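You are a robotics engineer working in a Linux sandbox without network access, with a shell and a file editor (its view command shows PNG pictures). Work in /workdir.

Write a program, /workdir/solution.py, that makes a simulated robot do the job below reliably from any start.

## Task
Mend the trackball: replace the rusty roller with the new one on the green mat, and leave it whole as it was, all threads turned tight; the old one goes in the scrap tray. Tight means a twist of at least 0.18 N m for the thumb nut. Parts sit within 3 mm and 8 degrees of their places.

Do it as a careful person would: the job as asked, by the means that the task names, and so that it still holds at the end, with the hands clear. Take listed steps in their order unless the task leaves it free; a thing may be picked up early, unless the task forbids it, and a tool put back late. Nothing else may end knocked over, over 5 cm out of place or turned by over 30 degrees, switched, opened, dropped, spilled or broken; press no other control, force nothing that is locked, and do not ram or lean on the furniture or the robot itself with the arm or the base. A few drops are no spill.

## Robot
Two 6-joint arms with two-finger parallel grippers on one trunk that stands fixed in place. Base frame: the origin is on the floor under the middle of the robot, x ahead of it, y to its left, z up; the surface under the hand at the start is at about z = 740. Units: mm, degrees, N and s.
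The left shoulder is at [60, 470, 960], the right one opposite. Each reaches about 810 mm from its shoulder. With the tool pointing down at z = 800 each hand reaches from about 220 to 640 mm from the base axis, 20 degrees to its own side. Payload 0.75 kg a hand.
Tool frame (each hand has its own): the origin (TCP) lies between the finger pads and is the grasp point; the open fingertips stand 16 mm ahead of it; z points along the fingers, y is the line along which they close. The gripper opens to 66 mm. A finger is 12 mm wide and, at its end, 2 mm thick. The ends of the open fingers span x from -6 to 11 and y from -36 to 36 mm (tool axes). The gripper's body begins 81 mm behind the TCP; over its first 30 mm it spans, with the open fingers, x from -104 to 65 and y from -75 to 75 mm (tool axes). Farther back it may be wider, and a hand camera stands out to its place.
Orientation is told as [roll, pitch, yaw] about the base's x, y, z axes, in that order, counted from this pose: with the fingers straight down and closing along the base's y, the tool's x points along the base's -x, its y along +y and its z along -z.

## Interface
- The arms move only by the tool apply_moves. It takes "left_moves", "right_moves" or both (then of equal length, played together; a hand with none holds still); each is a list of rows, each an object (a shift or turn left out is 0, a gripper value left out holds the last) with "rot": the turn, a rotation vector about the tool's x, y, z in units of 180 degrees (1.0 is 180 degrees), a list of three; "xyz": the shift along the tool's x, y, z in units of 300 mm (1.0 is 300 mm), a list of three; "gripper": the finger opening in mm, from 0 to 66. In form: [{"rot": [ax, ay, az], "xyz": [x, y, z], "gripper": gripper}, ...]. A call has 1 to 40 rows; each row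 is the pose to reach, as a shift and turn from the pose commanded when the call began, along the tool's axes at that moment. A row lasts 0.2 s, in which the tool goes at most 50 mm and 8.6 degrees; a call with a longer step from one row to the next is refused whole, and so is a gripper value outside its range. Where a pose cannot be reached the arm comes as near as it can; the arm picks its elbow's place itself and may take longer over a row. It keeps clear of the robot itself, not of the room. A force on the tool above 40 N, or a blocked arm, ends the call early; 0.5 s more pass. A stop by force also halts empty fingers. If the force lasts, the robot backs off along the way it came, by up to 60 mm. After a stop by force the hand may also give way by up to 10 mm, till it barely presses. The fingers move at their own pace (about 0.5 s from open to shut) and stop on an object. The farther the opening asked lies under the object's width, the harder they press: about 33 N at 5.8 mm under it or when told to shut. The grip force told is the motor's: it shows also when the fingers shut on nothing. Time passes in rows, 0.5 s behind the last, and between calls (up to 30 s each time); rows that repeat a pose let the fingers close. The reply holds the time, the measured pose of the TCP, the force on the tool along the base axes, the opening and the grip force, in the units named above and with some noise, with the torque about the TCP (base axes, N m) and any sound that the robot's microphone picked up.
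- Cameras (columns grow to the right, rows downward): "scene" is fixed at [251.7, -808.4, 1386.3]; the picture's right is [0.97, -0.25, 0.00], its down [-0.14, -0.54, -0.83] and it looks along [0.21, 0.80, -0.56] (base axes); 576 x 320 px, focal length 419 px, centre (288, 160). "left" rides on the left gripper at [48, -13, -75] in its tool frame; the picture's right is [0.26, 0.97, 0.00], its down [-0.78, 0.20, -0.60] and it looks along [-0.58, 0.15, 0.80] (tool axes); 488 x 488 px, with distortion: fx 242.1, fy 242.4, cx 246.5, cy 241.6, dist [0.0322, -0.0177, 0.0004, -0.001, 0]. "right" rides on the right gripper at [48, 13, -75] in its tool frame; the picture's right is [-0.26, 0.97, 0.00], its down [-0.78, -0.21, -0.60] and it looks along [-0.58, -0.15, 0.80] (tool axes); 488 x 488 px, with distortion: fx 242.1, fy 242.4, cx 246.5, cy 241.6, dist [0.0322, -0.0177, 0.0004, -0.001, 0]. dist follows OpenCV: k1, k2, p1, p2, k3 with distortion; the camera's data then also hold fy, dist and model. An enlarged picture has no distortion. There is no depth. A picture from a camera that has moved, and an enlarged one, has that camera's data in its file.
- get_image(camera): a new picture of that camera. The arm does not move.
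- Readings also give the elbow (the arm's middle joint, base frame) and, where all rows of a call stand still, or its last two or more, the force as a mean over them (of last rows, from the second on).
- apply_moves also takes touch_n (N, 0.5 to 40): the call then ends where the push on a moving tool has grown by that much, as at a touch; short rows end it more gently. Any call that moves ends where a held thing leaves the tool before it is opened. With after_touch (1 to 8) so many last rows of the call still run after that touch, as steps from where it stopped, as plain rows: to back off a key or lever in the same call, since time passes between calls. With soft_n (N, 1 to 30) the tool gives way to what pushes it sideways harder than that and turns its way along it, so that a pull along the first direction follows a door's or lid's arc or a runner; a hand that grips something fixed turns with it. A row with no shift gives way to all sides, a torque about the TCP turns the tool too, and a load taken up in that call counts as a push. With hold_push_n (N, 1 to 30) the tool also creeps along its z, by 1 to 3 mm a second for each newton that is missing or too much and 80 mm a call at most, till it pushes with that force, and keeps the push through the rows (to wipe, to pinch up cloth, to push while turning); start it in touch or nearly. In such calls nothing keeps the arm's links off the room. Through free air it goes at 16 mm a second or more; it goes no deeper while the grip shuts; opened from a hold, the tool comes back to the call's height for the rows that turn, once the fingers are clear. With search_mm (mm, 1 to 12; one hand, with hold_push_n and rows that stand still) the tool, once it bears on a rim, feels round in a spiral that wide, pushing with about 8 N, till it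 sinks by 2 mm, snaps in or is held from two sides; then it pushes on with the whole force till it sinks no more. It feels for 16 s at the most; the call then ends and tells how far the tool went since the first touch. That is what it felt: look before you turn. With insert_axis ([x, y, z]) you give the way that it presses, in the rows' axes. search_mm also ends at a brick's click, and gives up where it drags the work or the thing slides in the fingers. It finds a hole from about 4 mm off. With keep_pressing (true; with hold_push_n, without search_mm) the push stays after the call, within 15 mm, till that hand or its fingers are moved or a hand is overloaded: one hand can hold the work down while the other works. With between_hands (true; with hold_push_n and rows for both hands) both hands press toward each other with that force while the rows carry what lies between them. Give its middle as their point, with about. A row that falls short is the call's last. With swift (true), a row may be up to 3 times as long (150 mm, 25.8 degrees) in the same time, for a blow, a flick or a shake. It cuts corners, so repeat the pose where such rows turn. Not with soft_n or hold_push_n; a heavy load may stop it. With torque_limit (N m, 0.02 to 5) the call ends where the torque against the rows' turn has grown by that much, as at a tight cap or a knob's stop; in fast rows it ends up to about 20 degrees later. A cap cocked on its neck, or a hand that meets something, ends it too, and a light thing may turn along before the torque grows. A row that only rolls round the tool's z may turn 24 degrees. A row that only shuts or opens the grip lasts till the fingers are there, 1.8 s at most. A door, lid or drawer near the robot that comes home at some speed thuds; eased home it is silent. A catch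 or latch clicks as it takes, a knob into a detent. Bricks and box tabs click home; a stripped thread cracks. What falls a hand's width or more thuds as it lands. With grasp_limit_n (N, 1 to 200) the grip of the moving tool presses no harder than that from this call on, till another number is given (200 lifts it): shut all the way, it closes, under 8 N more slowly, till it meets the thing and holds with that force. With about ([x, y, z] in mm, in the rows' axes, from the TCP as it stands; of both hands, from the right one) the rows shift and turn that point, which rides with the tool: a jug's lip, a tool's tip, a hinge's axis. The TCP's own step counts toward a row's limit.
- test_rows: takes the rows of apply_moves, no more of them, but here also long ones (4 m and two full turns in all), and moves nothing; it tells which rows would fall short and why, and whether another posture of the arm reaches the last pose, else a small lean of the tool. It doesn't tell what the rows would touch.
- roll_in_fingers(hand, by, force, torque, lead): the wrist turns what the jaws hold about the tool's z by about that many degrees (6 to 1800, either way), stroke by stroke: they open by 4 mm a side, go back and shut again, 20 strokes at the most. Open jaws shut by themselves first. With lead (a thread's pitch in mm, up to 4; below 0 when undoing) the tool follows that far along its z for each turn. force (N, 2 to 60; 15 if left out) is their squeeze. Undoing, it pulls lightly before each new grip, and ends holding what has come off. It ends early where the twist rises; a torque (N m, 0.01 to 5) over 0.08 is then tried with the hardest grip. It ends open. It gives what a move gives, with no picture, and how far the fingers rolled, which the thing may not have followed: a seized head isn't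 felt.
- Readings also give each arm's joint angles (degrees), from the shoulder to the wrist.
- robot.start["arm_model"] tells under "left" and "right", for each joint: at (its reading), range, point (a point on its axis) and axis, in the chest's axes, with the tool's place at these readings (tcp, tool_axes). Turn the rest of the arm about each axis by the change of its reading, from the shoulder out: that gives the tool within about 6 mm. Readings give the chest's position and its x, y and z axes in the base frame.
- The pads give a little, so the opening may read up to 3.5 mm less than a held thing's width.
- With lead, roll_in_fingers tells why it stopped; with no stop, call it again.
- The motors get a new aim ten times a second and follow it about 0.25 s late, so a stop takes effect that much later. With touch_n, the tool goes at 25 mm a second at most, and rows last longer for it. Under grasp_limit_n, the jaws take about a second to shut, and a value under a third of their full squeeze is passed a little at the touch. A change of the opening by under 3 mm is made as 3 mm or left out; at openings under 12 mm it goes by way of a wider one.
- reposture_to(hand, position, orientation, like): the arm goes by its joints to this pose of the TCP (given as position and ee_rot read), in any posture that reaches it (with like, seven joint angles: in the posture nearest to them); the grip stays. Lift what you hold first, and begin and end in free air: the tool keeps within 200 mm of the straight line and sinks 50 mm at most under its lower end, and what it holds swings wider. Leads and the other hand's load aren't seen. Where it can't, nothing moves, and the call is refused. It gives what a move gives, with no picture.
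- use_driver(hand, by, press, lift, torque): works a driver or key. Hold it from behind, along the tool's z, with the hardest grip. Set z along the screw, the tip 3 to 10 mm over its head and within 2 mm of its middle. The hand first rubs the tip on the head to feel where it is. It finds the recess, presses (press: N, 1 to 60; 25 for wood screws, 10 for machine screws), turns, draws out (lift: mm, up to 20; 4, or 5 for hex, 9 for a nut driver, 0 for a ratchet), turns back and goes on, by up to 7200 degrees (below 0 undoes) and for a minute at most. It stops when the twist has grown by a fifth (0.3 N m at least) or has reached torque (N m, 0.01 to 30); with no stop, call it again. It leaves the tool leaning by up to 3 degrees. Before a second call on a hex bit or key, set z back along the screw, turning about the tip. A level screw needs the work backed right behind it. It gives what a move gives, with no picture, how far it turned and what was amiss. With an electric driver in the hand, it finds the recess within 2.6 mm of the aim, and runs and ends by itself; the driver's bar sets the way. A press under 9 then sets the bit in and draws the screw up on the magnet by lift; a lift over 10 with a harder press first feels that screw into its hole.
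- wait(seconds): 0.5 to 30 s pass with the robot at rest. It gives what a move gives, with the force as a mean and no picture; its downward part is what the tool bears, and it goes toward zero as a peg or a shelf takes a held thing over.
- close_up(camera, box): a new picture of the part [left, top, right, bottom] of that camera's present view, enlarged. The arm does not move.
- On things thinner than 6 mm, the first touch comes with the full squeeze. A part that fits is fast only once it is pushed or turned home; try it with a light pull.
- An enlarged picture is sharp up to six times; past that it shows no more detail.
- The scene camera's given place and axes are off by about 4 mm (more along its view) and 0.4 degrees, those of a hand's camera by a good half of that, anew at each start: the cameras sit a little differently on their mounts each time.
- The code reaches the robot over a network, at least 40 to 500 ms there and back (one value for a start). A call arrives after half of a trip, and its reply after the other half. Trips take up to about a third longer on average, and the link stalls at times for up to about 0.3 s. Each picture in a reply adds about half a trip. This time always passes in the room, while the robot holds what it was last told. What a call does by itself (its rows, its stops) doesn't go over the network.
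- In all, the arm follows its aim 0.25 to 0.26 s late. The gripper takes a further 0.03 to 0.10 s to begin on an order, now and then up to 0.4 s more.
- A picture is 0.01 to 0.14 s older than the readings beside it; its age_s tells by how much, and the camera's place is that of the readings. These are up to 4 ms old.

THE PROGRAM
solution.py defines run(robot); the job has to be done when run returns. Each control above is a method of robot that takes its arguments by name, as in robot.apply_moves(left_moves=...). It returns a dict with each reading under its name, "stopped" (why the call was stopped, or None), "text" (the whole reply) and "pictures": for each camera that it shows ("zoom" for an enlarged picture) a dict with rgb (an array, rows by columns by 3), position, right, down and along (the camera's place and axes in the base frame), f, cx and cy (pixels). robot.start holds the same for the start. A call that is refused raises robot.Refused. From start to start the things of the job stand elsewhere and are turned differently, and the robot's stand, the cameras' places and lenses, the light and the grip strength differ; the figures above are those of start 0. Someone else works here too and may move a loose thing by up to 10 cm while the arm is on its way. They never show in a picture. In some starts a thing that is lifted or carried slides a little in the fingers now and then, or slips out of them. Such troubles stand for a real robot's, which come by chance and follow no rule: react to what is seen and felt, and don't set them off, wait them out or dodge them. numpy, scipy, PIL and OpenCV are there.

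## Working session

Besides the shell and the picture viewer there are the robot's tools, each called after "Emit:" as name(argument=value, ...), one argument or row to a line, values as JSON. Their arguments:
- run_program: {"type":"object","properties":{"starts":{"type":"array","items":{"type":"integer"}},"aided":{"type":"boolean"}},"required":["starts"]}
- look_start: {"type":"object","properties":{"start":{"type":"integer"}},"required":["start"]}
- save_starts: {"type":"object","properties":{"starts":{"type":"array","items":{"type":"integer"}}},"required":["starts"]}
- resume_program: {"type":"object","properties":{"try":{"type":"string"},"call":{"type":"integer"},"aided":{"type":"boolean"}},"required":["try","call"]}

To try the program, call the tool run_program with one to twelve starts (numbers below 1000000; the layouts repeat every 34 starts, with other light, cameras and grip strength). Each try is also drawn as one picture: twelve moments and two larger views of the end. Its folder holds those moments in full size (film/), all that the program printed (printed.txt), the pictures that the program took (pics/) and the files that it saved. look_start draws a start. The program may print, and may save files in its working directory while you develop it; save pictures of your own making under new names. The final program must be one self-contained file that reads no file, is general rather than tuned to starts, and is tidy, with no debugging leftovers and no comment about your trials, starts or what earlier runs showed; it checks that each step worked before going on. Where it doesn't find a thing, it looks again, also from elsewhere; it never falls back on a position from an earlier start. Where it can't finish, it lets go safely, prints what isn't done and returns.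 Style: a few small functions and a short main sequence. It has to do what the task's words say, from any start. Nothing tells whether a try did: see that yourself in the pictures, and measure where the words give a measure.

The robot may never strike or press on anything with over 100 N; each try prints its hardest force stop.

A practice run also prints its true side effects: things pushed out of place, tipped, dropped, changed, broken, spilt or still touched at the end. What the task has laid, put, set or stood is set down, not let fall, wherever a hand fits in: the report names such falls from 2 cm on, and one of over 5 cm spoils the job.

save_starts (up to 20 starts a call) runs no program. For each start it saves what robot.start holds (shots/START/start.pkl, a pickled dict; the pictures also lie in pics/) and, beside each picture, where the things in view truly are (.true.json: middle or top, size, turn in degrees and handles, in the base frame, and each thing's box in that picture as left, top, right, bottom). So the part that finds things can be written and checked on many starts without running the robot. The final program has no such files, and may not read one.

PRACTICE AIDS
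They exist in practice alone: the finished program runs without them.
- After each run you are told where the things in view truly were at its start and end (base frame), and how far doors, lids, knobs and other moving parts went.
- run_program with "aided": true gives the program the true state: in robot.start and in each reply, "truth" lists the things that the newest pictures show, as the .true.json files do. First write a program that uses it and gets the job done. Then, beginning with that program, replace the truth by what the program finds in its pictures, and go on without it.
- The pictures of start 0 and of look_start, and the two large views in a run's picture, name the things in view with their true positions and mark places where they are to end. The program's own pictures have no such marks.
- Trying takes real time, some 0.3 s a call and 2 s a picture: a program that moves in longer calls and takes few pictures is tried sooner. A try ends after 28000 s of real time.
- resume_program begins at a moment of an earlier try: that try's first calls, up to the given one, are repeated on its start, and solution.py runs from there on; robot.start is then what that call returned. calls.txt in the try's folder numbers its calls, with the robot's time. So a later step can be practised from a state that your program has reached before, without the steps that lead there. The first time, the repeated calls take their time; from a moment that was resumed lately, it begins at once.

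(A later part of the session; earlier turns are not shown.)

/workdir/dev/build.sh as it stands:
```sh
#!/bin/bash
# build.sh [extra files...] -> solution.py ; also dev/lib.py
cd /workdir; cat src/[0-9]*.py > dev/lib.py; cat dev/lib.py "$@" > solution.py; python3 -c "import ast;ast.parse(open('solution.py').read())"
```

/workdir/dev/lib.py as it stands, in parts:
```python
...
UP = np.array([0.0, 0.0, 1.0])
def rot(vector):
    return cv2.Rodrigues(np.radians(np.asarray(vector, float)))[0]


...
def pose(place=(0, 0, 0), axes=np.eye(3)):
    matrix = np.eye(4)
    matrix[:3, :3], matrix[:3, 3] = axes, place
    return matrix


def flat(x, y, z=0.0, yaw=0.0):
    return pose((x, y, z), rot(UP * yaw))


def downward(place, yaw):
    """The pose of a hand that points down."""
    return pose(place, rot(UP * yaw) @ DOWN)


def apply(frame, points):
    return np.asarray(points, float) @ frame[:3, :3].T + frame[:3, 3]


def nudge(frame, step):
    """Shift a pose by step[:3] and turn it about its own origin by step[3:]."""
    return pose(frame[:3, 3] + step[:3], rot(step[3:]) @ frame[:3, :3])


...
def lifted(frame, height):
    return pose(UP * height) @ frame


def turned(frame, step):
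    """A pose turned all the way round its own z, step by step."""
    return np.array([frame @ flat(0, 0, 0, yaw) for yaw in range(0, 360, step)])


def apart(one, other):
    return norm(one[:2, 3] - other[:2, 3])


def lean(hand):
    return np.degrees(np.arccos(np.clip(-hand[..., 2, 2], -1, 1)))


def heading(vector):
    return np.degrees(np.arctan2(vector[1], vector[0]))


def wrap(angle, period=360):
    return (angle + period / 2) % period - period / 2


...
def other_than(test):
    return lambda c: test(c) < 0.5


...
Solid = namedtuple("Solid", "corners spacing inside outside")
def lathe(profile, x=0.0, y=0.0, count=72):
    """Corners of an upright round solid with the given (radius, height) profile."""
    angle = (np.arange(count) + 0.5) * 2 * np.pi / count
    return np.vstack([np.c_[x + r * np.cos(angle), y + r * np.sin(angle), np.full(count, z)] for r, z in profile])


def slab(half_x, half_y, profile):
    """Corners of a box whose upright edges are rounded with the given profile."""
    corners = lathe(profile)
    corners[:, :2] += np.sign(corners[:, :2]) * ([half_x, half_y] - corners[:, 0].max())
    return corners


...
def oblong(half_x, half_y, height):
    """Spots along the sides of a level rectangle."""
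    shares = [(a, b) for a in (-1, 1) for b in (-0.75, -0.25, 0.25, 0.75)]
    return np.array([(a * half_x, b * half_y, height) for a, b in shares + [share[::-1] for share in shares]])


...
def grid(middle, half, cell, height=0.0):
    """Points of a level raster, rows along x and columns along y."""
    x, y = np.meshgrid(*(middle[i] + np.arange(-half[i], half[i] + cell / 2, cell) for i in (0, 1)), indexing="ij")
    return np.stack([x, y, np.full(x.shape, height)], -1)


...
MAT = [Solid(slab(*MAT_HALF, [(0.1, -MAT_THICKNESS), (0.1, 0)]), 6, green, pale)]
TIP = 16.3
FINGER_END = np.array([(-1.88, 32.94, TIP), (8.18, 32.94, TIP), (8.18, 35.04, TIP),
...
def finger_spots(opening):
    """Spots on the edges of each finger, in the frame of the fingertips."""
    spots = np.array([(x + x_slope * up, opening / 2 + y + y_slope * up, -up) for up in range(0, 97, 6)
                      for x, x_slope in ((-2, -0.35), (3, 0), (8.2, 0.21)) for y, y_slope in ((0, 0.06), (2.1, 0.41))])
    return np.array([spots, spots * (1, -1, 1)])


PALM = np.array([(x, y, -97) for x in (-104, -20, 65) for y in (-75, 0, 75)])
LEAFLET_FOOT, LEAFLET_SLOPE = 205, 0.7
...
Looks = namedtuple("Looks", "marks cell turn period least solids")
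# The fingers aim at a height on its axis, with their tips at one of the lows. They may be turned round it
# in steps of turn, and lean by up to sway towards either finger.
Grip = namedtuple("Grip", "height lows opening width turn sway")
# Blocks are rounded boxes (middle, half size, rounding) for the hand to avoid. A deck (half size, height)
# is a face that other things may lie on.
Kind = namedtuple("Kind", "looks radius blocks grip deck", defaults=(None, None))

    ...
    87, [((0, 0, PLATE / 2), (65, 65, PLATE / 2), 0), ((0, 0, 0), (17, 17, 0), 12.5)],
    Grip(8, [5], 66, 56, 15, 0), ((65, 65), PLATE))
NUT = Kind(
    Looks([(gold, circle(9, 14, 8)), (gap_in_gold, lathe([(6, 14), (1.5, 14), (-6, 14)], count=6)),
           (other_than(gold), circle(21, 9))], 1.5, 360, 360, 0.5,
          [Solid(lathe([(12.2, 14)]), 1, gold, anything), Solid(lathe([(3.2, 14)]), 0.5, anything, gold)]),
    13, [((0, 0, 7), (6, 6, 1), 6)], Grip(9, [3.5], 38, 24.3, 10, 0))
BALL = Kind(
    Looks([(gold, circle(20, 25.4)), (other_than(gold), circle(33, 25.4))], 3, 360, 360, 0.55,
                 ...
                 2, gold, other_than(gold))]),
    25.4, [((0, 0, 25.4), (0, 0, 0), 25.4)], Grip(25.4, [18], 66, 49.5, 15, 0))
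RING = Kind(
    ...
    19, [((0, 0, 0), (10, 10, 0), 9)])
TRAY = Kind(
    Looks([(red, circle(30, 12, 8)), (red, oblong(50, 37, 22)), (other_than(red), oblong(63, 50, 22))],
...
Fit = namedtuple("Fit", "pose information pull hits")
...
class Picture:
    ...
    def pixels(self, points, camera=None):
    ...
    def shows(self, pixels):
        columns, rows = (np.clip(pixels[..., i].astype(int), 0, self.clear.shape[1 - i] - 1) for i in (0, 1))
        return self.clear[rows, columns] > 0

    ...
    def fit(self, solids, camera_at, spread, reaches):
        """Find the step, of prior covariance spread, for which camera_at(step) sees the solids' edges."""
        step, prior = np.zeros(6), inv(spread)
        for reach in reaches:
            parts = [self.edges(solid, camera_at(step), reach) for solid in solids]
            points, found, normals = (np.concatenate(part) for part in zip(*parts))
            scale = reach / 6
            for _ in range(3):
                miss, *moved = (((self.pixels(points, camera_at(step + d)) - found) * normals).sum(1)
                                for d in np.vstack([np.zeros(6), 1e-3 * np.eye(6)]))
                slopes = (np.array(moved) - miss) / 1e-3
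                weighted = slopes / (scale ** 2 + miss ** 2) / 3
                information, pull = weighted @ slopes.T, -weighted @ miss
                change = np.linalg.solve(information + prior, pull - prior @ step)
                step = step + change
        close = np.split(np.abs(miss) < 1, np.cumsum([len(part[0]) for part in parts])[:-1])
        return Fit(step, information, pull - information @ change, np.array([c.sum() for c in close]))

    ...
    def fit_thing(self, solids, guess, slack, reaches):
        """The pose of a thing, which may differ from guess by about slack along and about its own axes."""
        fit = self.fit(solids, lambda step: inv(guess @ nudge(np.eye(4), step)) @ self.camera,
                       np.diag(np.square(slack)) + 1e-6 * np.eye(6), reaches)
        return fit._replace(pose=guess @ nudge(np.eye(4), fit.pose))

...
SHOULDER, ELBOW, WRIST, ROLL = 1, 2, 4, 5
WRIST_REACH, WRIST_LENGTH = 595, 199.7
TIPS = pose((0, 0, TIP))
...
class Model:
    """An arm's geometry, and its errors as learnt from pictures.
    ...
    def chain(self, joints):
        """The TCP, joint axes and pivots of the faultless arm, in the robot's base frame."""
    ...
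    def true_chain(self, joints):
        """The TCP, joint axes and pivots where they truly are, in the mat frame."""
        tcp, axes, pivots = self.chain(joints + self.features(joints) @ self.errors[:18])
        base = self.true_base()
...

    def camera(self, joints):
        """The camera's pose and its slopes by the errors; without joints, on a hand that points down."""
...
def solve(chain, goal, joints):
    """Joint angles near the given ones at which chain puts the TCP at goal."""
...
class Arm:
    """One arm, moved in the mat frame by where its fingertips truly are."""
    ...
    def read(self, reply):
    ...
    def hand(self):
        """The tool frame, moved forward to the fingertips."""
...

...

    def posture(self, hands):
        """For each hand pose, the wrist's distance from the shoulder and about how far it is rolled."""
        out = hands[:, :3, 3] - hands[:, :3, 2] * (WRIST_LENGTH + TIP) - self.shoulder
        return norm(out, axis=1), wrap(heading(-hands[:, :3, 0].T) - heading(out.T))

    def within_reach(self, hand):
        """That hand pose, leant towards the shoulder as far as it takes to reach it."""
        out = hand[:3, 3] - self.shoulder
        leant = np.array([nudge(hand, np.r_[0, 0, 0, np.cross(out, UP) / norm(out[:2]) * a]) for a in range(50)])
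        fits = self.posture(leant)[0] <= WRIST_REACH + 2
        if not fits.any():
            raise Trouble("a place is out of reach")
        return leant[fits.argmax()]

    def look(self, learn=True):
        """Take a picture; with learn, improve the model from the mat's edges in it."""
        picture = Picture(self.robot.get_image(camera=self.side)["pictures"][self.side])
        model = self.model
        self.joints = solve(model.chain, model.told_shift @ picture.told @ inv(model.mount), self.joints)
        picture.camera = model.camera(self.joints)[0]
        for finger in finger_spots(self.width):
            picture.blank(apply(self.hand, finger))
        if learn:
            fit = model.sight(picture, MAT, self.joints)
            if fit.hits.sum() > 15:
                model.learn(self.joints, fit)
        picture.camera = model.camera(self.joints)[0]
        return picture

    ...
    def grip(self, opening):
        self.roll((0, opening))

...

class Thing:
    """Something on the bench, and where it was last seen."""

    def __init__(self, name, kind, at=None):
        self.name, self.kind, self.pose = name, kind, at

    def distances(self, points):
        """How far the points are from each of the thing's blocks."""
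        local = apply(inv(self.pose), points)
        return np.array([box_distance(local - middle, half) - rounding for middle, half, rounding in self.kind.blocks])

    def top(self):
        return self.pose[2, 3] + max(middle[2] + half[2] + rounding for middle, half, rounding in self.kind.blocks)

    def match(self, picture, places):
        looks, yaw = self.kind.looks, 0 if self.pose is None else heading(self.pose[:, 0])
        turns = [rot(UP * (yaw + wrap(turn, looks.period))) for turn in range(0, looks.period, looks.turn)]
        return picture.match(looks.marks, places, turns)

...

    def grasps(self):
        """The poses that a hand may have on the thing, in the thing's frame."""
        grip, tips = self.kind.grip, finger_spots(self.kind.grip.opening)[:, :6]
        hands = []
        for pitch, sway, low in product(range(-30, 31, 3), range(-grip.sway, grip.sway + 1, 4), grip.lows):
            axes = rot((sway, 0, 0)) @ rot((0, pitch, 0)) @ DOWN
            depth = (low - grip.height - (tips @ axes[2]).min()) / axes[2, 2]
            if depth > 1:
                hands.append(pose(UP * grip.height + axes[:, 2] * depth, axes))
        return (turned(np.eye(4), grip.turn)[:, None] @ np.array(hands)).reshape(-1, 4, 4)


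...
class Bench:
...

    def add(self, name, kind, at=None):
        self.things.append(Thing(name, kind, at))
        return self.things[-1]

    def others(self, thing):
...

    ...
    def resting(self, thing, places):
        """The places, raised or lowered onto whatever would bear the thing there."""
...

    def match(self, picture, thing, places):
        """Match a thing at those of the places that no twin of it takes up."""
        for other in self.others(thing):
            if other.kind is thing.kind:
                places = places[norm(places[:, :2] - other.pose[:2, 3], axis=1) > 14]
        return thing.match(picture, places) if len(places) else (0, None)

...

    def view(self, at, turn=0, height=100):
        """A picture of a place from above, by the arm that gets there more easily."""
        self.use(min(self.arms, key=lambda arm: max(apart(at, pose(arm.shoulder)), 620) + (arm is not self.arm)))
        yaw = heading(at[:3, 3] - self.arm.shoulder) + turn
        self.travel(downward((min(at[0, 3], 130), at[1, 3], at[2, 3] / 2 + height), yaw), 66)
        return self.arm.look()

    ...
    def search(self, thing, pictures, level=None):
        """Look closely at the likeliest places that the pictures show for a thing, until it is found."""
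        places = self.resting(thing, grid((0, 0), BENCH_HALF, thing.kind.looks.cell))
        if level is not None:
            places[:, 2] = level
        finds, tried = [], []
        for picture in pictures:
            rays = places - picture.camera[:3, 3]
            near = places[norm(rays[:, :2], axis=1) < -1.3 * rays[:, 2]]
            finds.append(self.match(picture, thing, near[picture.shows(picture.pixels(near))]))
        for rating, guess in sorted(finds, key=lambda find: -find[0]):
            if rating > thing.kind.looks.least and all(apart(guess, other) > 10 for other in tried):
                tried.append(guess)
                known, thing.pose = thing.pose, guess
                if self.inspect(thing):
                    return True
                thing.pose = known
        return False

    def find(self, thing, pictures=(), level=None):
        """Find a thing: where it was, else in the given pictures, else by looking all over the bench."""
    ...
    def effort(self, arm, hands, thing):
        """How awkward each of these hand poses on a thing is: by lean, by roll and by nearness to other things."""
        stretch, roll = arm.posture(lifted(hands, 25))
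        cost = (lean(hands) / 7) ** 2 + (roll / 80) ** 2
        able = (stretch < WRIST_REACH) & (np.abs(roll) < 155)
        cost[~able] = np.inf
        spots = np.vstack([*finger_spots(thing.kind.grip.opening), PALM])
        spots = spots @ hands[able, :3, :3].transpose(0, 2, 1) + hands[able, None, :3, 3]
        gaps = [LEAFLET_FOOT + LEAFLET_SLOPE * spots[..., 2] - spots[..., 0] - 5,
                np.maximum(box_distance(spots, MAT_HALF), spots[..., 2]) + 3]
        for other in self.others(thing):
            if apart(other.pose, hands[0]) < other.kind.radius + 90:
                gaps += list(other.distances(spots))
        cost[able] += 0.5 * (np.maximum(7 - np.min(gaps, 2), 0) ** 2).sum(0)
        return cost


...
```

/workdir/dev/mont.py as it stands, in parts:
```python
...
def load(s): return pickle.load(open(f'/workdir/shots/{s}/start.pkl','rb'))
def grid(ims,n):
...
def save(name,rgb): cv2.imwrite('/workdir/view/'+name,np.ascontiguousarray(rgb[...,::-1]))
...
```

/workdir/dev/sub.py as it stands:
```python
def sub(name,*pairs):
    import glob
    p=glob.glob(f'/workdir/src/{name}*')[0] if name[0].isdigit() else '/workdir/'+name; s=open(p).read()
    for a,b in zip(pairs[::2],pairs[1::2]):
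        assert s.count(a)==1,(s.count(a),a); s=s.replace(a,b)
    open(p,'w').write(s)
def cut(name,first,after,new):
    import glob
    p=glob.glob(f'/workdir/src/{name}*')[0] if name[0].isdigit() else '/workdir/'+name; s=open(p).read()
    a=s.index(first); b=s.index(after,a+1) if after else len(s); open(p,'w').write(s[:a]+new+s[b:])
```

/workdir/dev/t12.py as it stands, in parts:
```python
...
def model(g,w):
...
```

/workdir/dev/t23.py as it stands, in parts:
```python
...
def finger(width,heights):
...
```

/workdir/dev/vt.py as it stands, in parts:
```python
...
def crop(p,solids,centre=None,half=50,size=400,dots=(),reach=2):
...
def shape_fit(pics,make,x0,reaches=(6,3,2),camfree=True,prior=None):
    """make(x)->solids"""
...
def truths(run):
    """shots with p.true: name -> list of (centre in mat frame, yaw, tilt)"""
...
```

View /workdir/view/a.png

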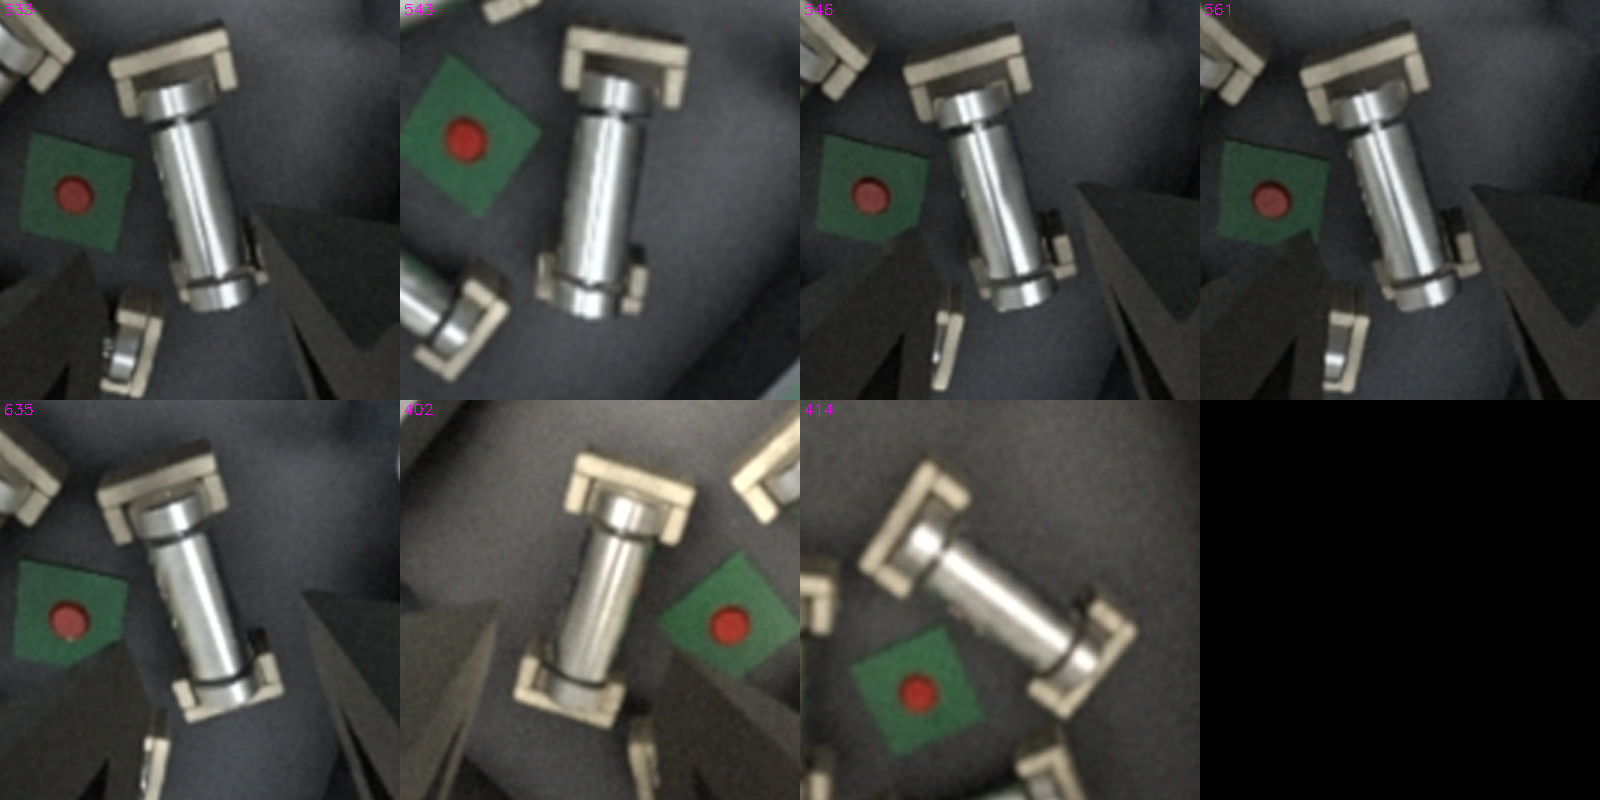

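```bash
cd /workdir && cat > dev/t39.py <<'E'
import sys,pickle,re; sys.path.insert(0,'/workdir/dev')
from lib import *
rows=[]
for s in (0,1,2,3,11,13,23,30):
    P={n:(h,F) for n,side,h,j,w,tw,F in pickle.load(open(f'runs/023_start{s}/path.pkl','rb'))}
    t=open(f'runs/023_start{s}/notes.txt').read()
    for m in re.finditer(r'^take (\d+) (\w+).*\n(?:  .*\n)*set_down (\d+)',t,re.M):
        a,b=int(m[1])+1,int(m[3]); z=[P[n][0][2,3]-P[a][0][2,3] for n in range(a+1,b+1)]; F=[P[n][1][2] for n in range(a+1,b+1)]
        rows.append((z[min(4,len(z)-1)],min(F[:7]),f'{s} {a} {m[2]} z '+' '.join('%.0f'%v for v in z[:9])+' F '+' '.join('%.0f'%v for v in F[:9])))
print(len(rows))
for r in sorted(rows)[:9]+sorted(rows,key=lambda r:r[1])[:7]: print(r[2])
E
python3 dev/t39.py; python3 - <<'E'
import json,glob
R=[]
for f in sorted(glob.glob('/workdir/shots/*/pics/*scene*.true.json')):
    t=json.load(open(f)); t=t if isinstance(t,list) else [e for v in t.values() if isinstance(v,list) for e in v]
    d={e['name']:e for e in t if 'centre' in e}
    s=int(f.split('/')[3]); m=d['green mat']['centre']; r=d.get('roller')
    R.append((s,'%d: mat %d %d roller %s'%(s,m[0],m[1],r and '%d %d (%d %d) z%d'%(*r['centre'][:2],r['centre'][0]-m[0],r['centre'][1]-m[1],r['centre'][2]))))
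print('; '.join(r[1] for r in sorted(R)))
E
```

```text
74
13 200 thumb z 1 1 1 2 1 2 2 4 4 F -2 -1 -2 -4 -8 -6 -8 -9 -9
11 215 thumb z 0 1 2 2 2 6 6 6 8 F 1 -2 -6 -8 -10 -9 -10 -10 -9
3 241 thumb z -0 2 8 5 5 12 22 16 F 2 -2 0 -1 -0 -1 -4 1
13 301 ball z 0 1 2 5 7 8 10 12 16 F -3 -4 -4 -3 -4 -6 -5 -5 -3
13 478 ball z 1 0 2 4 7 10 12 13 15 F -2 -3 -4 -3 -4 -3 -3 -5 -3
13 522 cover z -0 1 3 6 8 9 13 15 F -4 -3 -4 -6 -5 -5 -6 -5
13 346 rusty z 0 1 5 6 8 12 14 16 F -3 -3 -3 -3 -3 -3 -2 -3
11 102 thumb z 0 3 5 7 10 15 18 F -2 -3 -1 -2 -3 -2 -1
1 415 new z 0 2 5 8 10 15 17 F -3 -5 -5 -5 -5 -4 -7
11 215 thumb z 0 1 2 2 2 6 6 6 8 F 1 -2 -6 -8 -10 -9 -10 -10 -9
2 373 new z -0 0 3 7 12 16 18 F -2 -8 -9 -6 -4 -3 -4
13 200 thumb z 1 1 1 2 1 2 2 4 4 F -2 -1 -2 -4 -8 -6 -8 -9 -9
1 415 new z 0 2 5 8 10 15 17 F -3 -5 -5 -5 -5 -4 -7
3 324 ball z 1 5 7 8 13 14 18 F -4 -4 -2 -3 -3 -6 -4
13 522 cover z -0 1 3 6 8 9 13 15 F -4 -3 -4 -6 -5 -5 -6 -5
2 564 cover z 3 5 9 12 14 18 F -3 -6 -3 -3 -4 -5
0: mat 415 80 roller 582 75 (167 -5) z747; 1: mat 365 -20 roller 287 -133 (-78 -113) z753; 2: mat 365 -20 roller 276 -216 (-89 -196) z753; 3: mat 465 130 roller 314 75 (-151 -55) z746; 4: mat 415 30 roller 288 -50 (-127 -80) z753; 5: mat 465 130 roller 453 -87 (-12 -217) z753; 6: mat 415 80 roller 307 -58 (-108 -138) z753; 7: mat 465 80 roller 378 25 (-87 -55) z753; 8: mat 465 180 roller 367 -76 (-98 -256) z753; 9: mat 415 130 roller 332 104 (-83 -26) z753; 10: mat 465 80 roller 415 187 (-50 107) z753; 11: mat 415 -20 roller 304 -31 (-111 -11) z753; 12: mat 415 30 roller 329 19 (-86 -11) z753; 13: mat 465 180 roller 383 273 (-82 93) z753; 14: mat 415 80 roller 372 -181 (-43 -261) z753; 15: mat 415 30 roller 294 -29 (-121 -59) z753; 16: mat 415 130 roller 323 95 (-92 -35) z753; 17: mat 465 130 roller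 437 -18 (-28 -148) z753; 18: mat 415 130 roller 321 72 (-94 -58) z753; 19: mat 415 80 roller 391 -122 (-24 -202) z753; 20: mat 415 80 roller 523 -46 (108 -126) z753; 21: mat 415 80 roller 302 -13 (-113 -93) z753; 22: mat 415 80 roller 403 -28 (-12 -108) z753; 23: mat 415 180 roller 232 57 (-183 -123) z747; 24: mat 465 80 roller 497 191 (32 111) z753; 25: mat 465 80 roller 351 105 (-114 25) z753; 26: mat 465 80 roller 303 -135 (-162 -215) z747; 27: mat 415 80 roller 313 51 (-102 -29) z753; 28: mat 415 30 roller 297 -220 (-118 -250) z753; 29: mat 415 180 roller 594 134 (179 -46) z747; 30: mat 465 130 roller 444 226 (-21 96) z753; 31: mat 415 80 roller 295 115 (-120 35) z753; 32: mat 415 80 roller 393 -156 (-22 -236) z753; 33: mat 465 180 roller 342 148 (-123 -32) z753
```

```bash
cd /workdir/dev && cat > t40.py <<'E'
from vt import *
S=truths('023_start30'); ims=[]
def make(x): return [Solid(lathe([(x[2],x[3])],x[0],x[1]),1,gold,anything),Solid(lathe([(3.2,x[4])],x[0],x[1]),.5,anything,gold),Solid(lathe([(x[5],x[4])],x[0],x[1]),.7,gold,anything)]
pics=[S[n] for n in (686,688,691) if n in S]
x=shape_fit(pics,make,[47.6,-101.8,12.2,10,14,6.5],(3,2),False)
ims+=[crop(p,make(x),None,40,400) for p in pics[-2:]]
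S=truths('023_start2')
def make(x): return [Solid(apply(flat(x[0],x[1],0,x[2])@flat(s*x[3],0),slab(x[4],x[5],[(.1,0),(.1,x[6])])),1,dark,green) for s in(1,-1)]
pics=[p for p in S.values() if norm(p.camera[:3,3]-(-72,-167,0))<260 and p.shows(p.pixels(np.array([[-72,-167,0.]]))).all()][:8]; print([p.n for p in pics])
x=shape_fit(pics,make,[-72,-167,90,18,4,9,8],(8,5,3,2),False)
ims+=[crop(p,make(x),(-72,-167,5),50,400) for p in (S[331],S[334])]
save('a.png',tile(ims,4))
E
python3 t40.py
```

```text
x [  47.59 -101.58   12.     10.92   15.05    6.87] 
  n,med|r| [(228, 0.18), (123, 0.23), (159, 0.33)]
[26, 28, 38, 44, 166, 331, 334, 353]
x [ -69.88 -170.07   89.62   18.06    4.18    9.94   13.91] 
  n,med|r| [(532, 0.31), (436, 0.41)]
```

View /workdir/view/a.png

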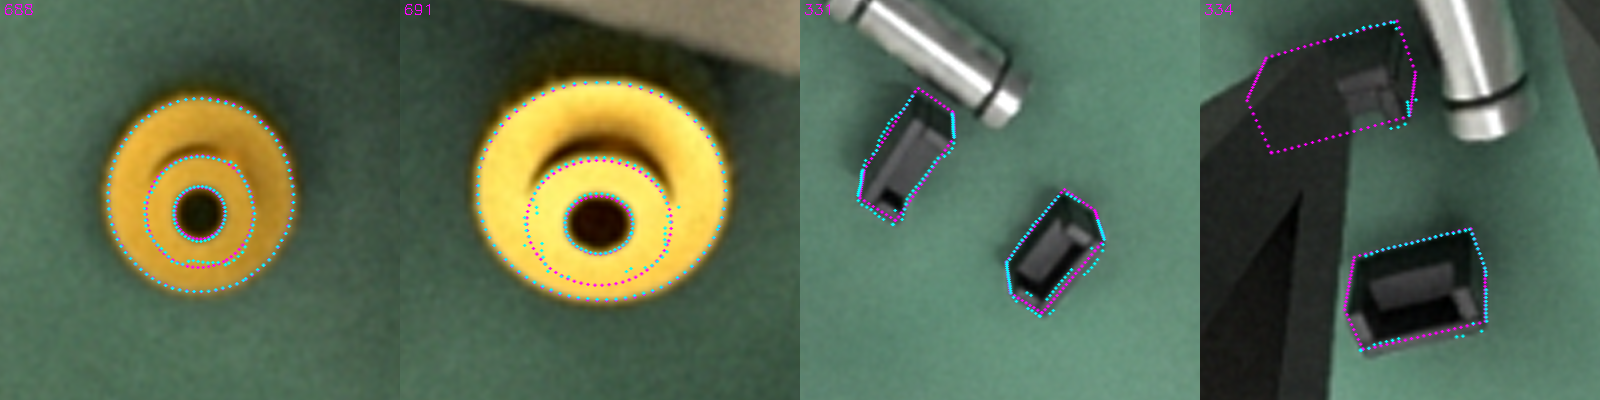

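```bash
cd /workdir && cp -r src src_v1 && cat > dev/t41.py <<'E'
import sys,pickle,re; sys.path.insert(0,'/workdir/dev')
from lib import *
np.set_printoptions(precision=1,suppress=True,linewidth=200)
for s in (0,1,2,3,11,13,23,30):
    S=pickle.load(open(f'runs/023_start{s}/snaps.pkl','rb')); z=S[max(S)][0]
    for k,(md,ad) in enumerate(z['arms']):
        m=Model.__new__(Model); m.__dict__.update(md); sg=1-2*k; out=[]
        for x,y,zz in ((330,400*sg,1000),(240,60,745),(240,200*sg,745),(240,60,850),(450,60,850)):
            j=solve(m.true_chain,downward(apply(m.base,(x,y,zz)),-40*sg)@inv(TIPS),m.home)
            out.append(apply(m.chain(j)[0],(0,0,-81))[0]-apply(m.true_chain(j)[0],(0,0,-81))[0]+m.true_chain(j)[2][1][0]-60)
        print(s,k,np.array(out))
t,a,p=m.chain(m.home); print(p,norm(np.diff(p,axis=0),axis=1))
E
python3 dev/t41.py
```

```text
0 0 [-1.8  2.7  1.7  1.6  1.9]Traceback (most recent call last):
  File "/workdir/dev/t41.py", line 9, in <module>
    j=solve(m.true_chain,downward(apply(m.base,(x,y,zz)),-40*sg)@inv(TIPS),m.home)
  File "/workdir/dev/lib.py", line 519, in solve
    raise Trouble("a place is out of reach")
lib.Trouble: a place is out of reach
```

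```bash
cd /workdir && sed -i 's/(450,60,850)/(400,0,850)/' dev/t41.py && python3 dev/t41.py
```

```text
0 0 [-1.8  2.7  1.7  1.6  2.5]
0 1 [ 3.9 -0.1  1.5 -0.2  1.2]
1 0 [-3.8 -4.8 -4.7 -4.  -4.9]
1 1 [ 2.   0.1  0.8 -0.3  1. ]
2 0 [ 1.  -2.9 -2.  -1.9 -3.1]
2 1 [-3.3 -2.3 -2.3 -2.4 -3.3]
3 0 [-1.3  1.9  1.2  0.9  1.8]
3 1 [ 0.7 -1.5  0.2 -1.5 -1.1]Traceback (most recent call last):
  File "/workdir/dev/t41.py", line 9, in <module>
    j=solve(m.true_chain,downward(apply(m.base,(x,y,zz)),-40*sg)@inv(TIPS),m.home)
  File "/workdir/dev/lib.py", line 519, in solve
    raise Trouble("a place is out of reach")
lib.Trouble: a place is out of reach
```

```bash
cd /workdir && PYTHONPATH=dev python3 - <<'E'
from sub import *
cut('40','    def posture(self, hands):','    def within_reach','''    def posture(self, hands):
        """For each hand pose, the wrist's distance from the shoulder and about how far it is bent and rolled."""
        x, y, z, place = hands[:, :3].transpose(2, 0, 1)
        out = place - z * (WRIST_LENGTH + TIP) - self.shoulder
        stretch = norm(out, axis=1)
        droop = np.arccos(np.minimum(stretch / ARM_LENGTH, 1)) - np.arcsin(out[:, 2] / stretch)
        forearm = np.c_[out[:, :2] * (np.cos(droop) / norm(out[:, :2], axis=1))[:, None], -np.sin(droop)]
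        along_x, along_y, along_z = ((forearm * axis).sum(1) for axis in (x, y, z))
        return stretch, np.degrees(np.arccos(along_z)), heading((-along_x, -along_y))

    def clears_stand(self, hands):
        """Whether the gripper's body stays clear of the robot's stand in each hand pose."""
        return (hands[:, :3, 3] - hands[:, :3, 2] * FINGER_LENGTH - self.shoulder) @ self.model.base[:3, 0] > 198

''')
sub('40','WRIST_REACH, WRIST_LENGTH = 595, 199.7','ARM_LENGTH, WRIST_REACH, WRIST_LENGTH = 620, 595, 199.7')
sub('25','TIP = 16.3','TIP, FINGER_LENGTH = 16.3, 97','range(0, 97, 6)','range(0, FINGER_LENGTH, 6)','(x, y, -97)','(x, y, -FINGER_LENGTH)')
E
dev/build.sh; cat > dev/t41.py <<'E'
import sys,pickle,re; sys.path.insert(0,'/workdir/dev')
from lib import *
np.set_printoptions(precision=1,suppress=True,linewidth=200)
S=pickle.load(open(f'runs/023_start2/snaps.pkl','rb')); z=S[max(S)][0]; rng=np.random.default_rng(1)
for k,(md,ad) in enumerate(z['arms']):
    m=Model.__new__(Model); m.__dict__.update(md); a=Arm.__new__(Arm); a.__dict__.update(ad); a.model=m
    for i in range(9):
        h=nudge(downward(rng.uniform(-100,100,3)*(1,1,.3),-a.sign*40+rng.uniform(-60,60)),np.r_[0,0,0,rng.uniform(-35,35,2),0])
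        try: j=solve(m.true_chain,h@inv(TIPS),m.home)
        except Trouble: continue
        print(k,np.array(a.posture(h[None])).ravel(),j[[2,3,4,5]],m.errors[[4,5]])
t,a,p=m.chain(m.home); print(norm(p[2]-p[1]),norm(p[4]-p[2]))
E
python3 dev/t41.py
```

```text
0 [455.6  30.8  58.1] [93.7  4.4 31.9 56.6] [-0.1  1.7]
0 [421.8  16.5 -23. ] [103.   29.6  17.1 -23.2] [-0.1  1.7]
0 [603.8  96.1 -34. ] [ 20.3  13.  104.4 -33.4] [-0.1  1.7]
0 [468.6  52.3  16.7] [89.9 35.4 53.2 15.8] [-0.1  1.7]
1 [364.3  21.4  78.2] [117.2  46.1  23.4 -74.4] [-2. -3.]
1 [341.2   4.   53. ] [122.6  34.6   5.9 -46.9] [-2. -3.]
1 [551.5  35.1 -54.5] [ 60.  -11.6  39.5  56.8] [-2. -3.]
1 [516.   57.7 -60.3] [ 74.3 -19.3  61.4  62.7] [-2. -3.]
1 [556.8  73.4 -78.6] [ 57.5 -15.9  78.   81. ] [-2. -3.]
1 [487.4  38.9   3.7] [84.  -0.7 42.3 -0.5] [-2. -3.]
1 [558.3  52.  -46.4] [ 56.8 -20.9  56.6  48.3] [-2. -3.]
305.87693603800864 299.9376268493168
```

```bash
cd /workdir && PYTHONPATH=dev python3 - <<'E'
from sub import *
sub('40','= 620, 595','= 606, 595')
# ---- kinds
sub('25','''# is a face that other things may lie on.
Kind = namedtuple("Kind", "looks radius blocks grip deck", defaults=(None, None))''','''# is a face that other things may lie on. Laid is the pose in which it is let go on the mat.
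Kind = namedtuple("Kind", "looks radius blocks grip deck laid", defaults=(None, None, np.eye(4)))''',
'''BALL = Kind(''','''NUT_OVERTURNED = Kind(
    NUT.looks._replace(solids=[Solid(lathe([(12.2, 10)]), 1, gold, anything), NUT.looks.solids[1]]),
    13, NUT.blocks, Grip(5, [1.5], 38, 24.3, 15, 0, 48),
    laid=pose(UP * 13.5, rot((0, 80, 0))) @ pose(UP * -5))
NUT_ON_EDGE = Kind(
    Looks([(gold, oblong(2.5, 6, 23)), (other_than(gold), oblong(14, 20, 12))], 1.5, 15, 360, 0.6,
          [Solid(lathe(profile) @ rot((0, -90, 0)) + UP * 12.2, 1, other_than(green), other_than(gold))
           for profile in ([(12.2, -5), (12.2, 5)], [(6.8, 5), (6.8, 9)])]),
    13, [((0, 0, 12.2), (0, 0, 0), 12.2)], Grip(12.2, [5], 38, 24.3, 180, 0, 48),
    laid=pose(UP * 11.5, rot((0, 68, 0))) @ pose(UP * -12.2))
BALL = Kind(''',
'''TRAY = Kind(''','''CRADLE = Kind(
    Looks([(dark, oblong(1, 7, 8) + (x, 0, 0)) for x in (-18, 18)] + [(green, oblong(2, 8, 8)), (green, oblong(33, 21, 8))],
          2, 15, 180, 0.6,
          [Solid(slab(4.2, 10, [(0.1, 0), (0.1, 14.5)]) + (x, 0, 0), 1.5, dark, green) for x in (-18, 18)]),
    25, [((x, 0, 7.5), (4.2, 10, 7.5), 0) for x in (-18, 18)])
TRAY = Kind(''',
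'''# in steps of turn, and lean by up to sway towards either finger.
Grip = namedtuple("Grip", "height lows opening width turn sway")''','''# in steps of turn, lean by up to sway towards either finger, and by up to pitch across that.
Grip = namedtuple("Grip", "height lows opening width turn sway pitch", defaults=(0, 30))''',
'56, 15, 0)','56, 15)','24.3, 10, 0))','24.3, 10))','49.5, 15, 0))','49.5, 15))')
# ---- picture
sub('30','''        close = np.split(np.abs(miss) < 1, np.cumsum([len(part[0]) for part in parts])[:-1])
        return Fit(step, information, pull - information @ change, np.array([c.sum() for c in close]))''',
'''        return Fit(step, information, pull - information @ change, np.exp(-miss ** 2).sum())''')
sub('40','fit.hits.sum() > 15','fit.hits > 15')
cut('50','class Thing:','    def distances','''class Thing:
    """Something on the bench, and where it was last seen. It has one kind for each way that it can lie."""

    def __init__(self, name, kinds, at=None):
        self.name, self.kinds, self.kind, self.pose = name, kinds, kinds[0], at

''')
cut('50','    def match(self, picture, places):','    def grasps','''    def match(self, picture, places, kind):
        looks, yaw = kind.looks, 0 if self.pose is None else heading(self.pose[:, 0])
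        turns = [rot(UP * (yaw + wrap(turn, looks.period))) for turn in range(0, looks.period, looks.turn)]
        return picture.match(looks.marks, places, turns)

    def measure(self, picture, guesses, slack):
        """Take the exact pose from a picture, if it shows the thing near one of the guesses."""
        margin, at = locate(picture, self.kind, guesses, slack)
        if margin > 0:
            self.pose = at
        return margin > 0

''')
sub('50','class Thing:','''def locate(picture, kind, guesses, slack=(5, 5, 0.4, 0.1, 0.1, 4)):
    """The exact pose of a thing near one of the guesses, after the margin by which it counts as found."""
    looks = kind.looks
    if looks.solids:
        reaches = [reach for reach in (24, 14, 8) if reach < kind.radius / 3] + [4, 2]
        fits = [picture.fit_thing(looks.solids, guess, slack, reaches[first:])
                for guess in guesses for first in {0, len(reaches) - 2}]
        fit = max(fits, key=lambda fit: fit.hits)
        shown = sum(picture.shown(solid, fit.pose) for solid in looks.solids)
        return (fit.hits - 10) / (shown + 1) - 0.27, fit.pose
    places = apply(guesses[0], grid((0, 0), (4 * looks.cell,) * 2, looks.cell / 4).reshape(-1, 3))
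    rating, at = picture.match(looks.marks, places, [guesses[0][:3, :3] @ rot(UP * turn) for turn in range(-12, 13, 2)])
    return rating - looks.least, at


class Thing:''','product(range(-30, 31, 3), range(-grip.sway, grip.sway + 1, 4), grip.lows):','product(pitches, sways, grip.lows):',
'''        hands = []
''','''        pitches, sways, hands = range(-grip.pitch, grip.pitch + 1, 3), range(-grip.sway, grip.sway + 1, 4), []
''')
# ---- bench
sub('60','''    def add(self, name, kind, at=None):
        self.things.append(Thing(name, kind, at))''','''    def add(self, name, *kinds, at=None):
        self.things.append(Thing(name, kinds, at))''')
cut('60','    def match(self, picture, thing, places):','    def view','''    def lay(self, thing):
        """Take a thing to lie level on whatever is under it."""
        thing.pose = flat(*self.resting(thing, thing.pose[:3, 3])[0], heading(thing.pose[:, 0]))

    def match(self, picture, thing, places, kind):
        """Match a thing at those of the places that no twin of it takes up."""
        for other in self.others(thing):
            if other.kinds[0] is thing.kinds[0]:
                places = places[norm(places[:, :2] - other.pose[:2, 3], axis=1) > 14]
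        return thing.match(picture, places, kind) if len(places) else (0, None)

    def see(self, picture, thing):
        """Update from a picture how a thing lies; tell whether it is still about where it was."""
        finds = []
        for kind in thing.kinds:
            places = grid(thing.pose[:, 3], (24, 24), kind.looks.cell, thing.pose[2, 3]).reshape(-1, 3)
            rating, guess = self.match(picture, thing, places, kind)
            guesses = [guess] * int(rating > kind.looks.least) + [thing.pose]
            if kind is NUT_ON_EDGE:
                guesses = turned(guesses[0], 180)
            finds.append((*locate(picture, kind, guesses), kind))
        margin, at, kind = max(finds, key=lambda find: find[0])
        if margin > 0:
            thing.pose, thing.kind = at, kind
        return margin > 0

''')
cut('60','        finds, tried = [], []','                tried.append','''        finds, tried = [], []
        for picture, kind in product(pictures, thing.kinds):
            rays = places - picture.camera[:3, 3]
            near = places[norm(rays[:, :2], axis=1) < -1.3 * rays[:, 2]]
            rating, guess = self.match(picture, thing, near[picture.shows(picture.pixels(near))], kind)
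            finds.append((rating - kind.looks.least, guess))
        for margin, guess in sorted(finds, key=lambda find: -find[0]):
            if margin > 0 and all(apart(guess, other) > 10 for other in tried):
''')
sub('60','''        stretch, roll = arm.posture(lifted(hands, 25))
        cost = (lean(hands) / 7) ** 2 + (roll / 80) ** 2
        able = (stretch < WRIST_REACH) & (np.abs(roll) < 155)
''','''        stretch, bend, roll = arm.posture(lifted(hands, 25))
        cost = (lean(hands) / 7) ** 2 + (roll / 80) ** 2 + np.maximum(stretch - 570, 0) / 25
        able = (stretch < WRIST_REACH) & (bend > 18) & (bend < 118) & (np.abs(roll) < 155) & arm.clears_stand(hands)
''','by lean, by roll and by nearness to other things','by lean, roll, stretch and nearness to other things')
E
dev/build.sh; cat > dev/t42.py <<'E'
from vt import *
rng=np.random.default_rng(0)
R=[]
for s in (0,1,2,3,11,13,23,30):
    for n,p in truths(f'023_start{s}').items():
        for c,y,t in p.true.get('thumb nut',[]):
            at=flat(*c[:2],c[2]-7.3)
            if apart(at,p.hand)>25 or p.width<30: continue
            g=at@flat(*rng.normal(0,.5,2))
            m=[locate(p,k,[g] if k is not NUT_ON_EDGE else turned(g,180))[0] for k in(NUT,NUT_OVERTURNED,NUT_ON_EDGE)]
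            R.append([s,n,t,c[2],p.hand[2,3]-at[2,3],*m])
R=np.array(R)
for t in(0,1):
  for hi in(0,1):
    for st in (0,1):
      r=R[((R[:,2]>90)==t)&((R[:,4]>60)==hi)&((R[:,3]>40)==st)]
      if len(r): print('flipped',t,'high',hi,'stud',st,len(r),'own',np.percentile(r[:,5+t],[0,10,50]),'diff',np.percentile(r[:,5]-r[:,6],[0,5,50,95,100]),'edge max',r[:,7].max().round(2))
E
cd dev; python3 t42.py
```

```text
flipped 0 high 0 stud 0 27 own [-0.1   0.52  0.55] diff [0.02 0.29 0.5  0.53 0.55] edge max -0.02
flipped 0 high 0 stud 1 114 own [-0.08  0.34  0.44] diff [-0.05  0.15  0.41  0.48  0.52] edge max 0.03
flipped 0 high 1 stud 0 14 own [0.54 0.56 0.57] diff [0.11 0.11 0.13 0.16 0.16] edge max -0.07
flipped 0 high 1 stud 1 25 own [0.22 0.39 0.43] diff [-0.01  0.06  0.26  0.43  0.43] edge max 0.02
flipped 1 high 0 stud 0 1 own [0.61 0.61 0.61] diff [-0.56 -0.56 -0.56 -0.56 -0.56] edge max -0.22
flipped 1 high 0 stud 1 6 own [0.36 0.38 0.4 ] diff [-0.34 -0.33 -0.31 -0.26 -0.25] edge max -0.05
flipped 1 high 1 stud 0 1 own [0.57 0.57 0.57] diff [-0.4 -0.4 -0.4 -0.4 -0.4] edge max -0.07
flipped 1 high 1 stud 1 5 own [0.39 0.4  0.41] diff [-0.3  -0.3  -0.27 -0.22 -0.21] edge max 0.04
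```

```bash
cd /workdir && cat > dev/t43.py <<'E'
import sys,pickle,re,glob; sys.path.insert(0,'/workdir/dev')
from lib import *
for d in sorted(glob.glob(f'/workdir/runs/{sys.argv[1]}*')):
    P={n:(h,w,tw,side) for n,side,h,j,w,tw,F in pickle.load(open(d+'/path.pkl','rb'))}
    t=open(d+'/notes.txt').read()
    for part in t.split('\ntighten')[1:]:
        ends=[int(m) for m in re.findall(r'wind (\d+)',part)]; seqs=[]
        for e in ends:
            n=e-1; q=[]
            while n in P and P[n][1]<30: q.append(P[n][2]); n-=1
            seqs.append((q[::-1][1:],P[e][0][:3,3]-P[n if n in P else n-1][0][:3,3]))
        if not seqs: continue
        free=np.concatenate([[0.05]]+[q for q,_ in seqs[:-1] if max(q)<.28])
        print(d.split('start')[1],P[ends[0]][3][0],'free %.2f±%.2f'%(free.mean(),free.std()),' | '.join(' '.join('%d'%round(100*v) for v in q)+' d'+str(dd.round(0)) for q,dd in seqs[-2:]))
E
python3 dev/t43.py 023
```

```text
0 l free 0.08±0.04 5 2 11 11 13 d[-1.  0.  0.] | 21 25 28 41 d[ 0. -0.  0.]
0 l free 0.11±0.04 10 4 12 11 10 d[ 1. -1.  2.] | -1 12 12 22 26 34 d[1. 2. 2.]
1 l free 0.07±0.03 8 6 -1 3 6 d[-0.  0.  0.] | 11 22 25 36 26 19 26 39 d[-0. -0.  0.]
1 r free 0.06±0.03 7 7 9 2 14 d[ 3. -2.  1.] | 32 37 46 d[1. 0. 1.]
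13 l free 0.08±0.05 9 12 15 9 8 d[-0. -1. -0.] | 13 3 11 19 27 32 d[ 0. -1. -0.]
13 l free 0.06±0.03 2 7 5 5 9 d[-0.  0. -0.] | 5 9 14 23 27 36 d[-1. -2.  0.]
2 l free 0.05±0.03 11 -1 11 3 10 d[-1.  0. -0.] | 13 29 38 d[-1.  0. -0.]
2 r free 0.09±0.04 8 10 7 13 26 d[-0. -2. -1.] | 24 29 33 41 d[ 1. -0. -0.]
3 l free 0.07±0.04 10 7 8 9 14 d[-1. -1. -0.] | 11 20 34 35 42 d[ 0. -1.  0.]
3 l free 0.10±0.04 3 2 5 13 14 d[ 0. -1.  1.] | 9 17 17 26 36 42 d[-0. -1.  2.]
30 l free 0.06±0.03 10 -1 7 6 10 d[-1. -0.  0.] | 10 28 35 39 d[ 0. -0.  1.]
```

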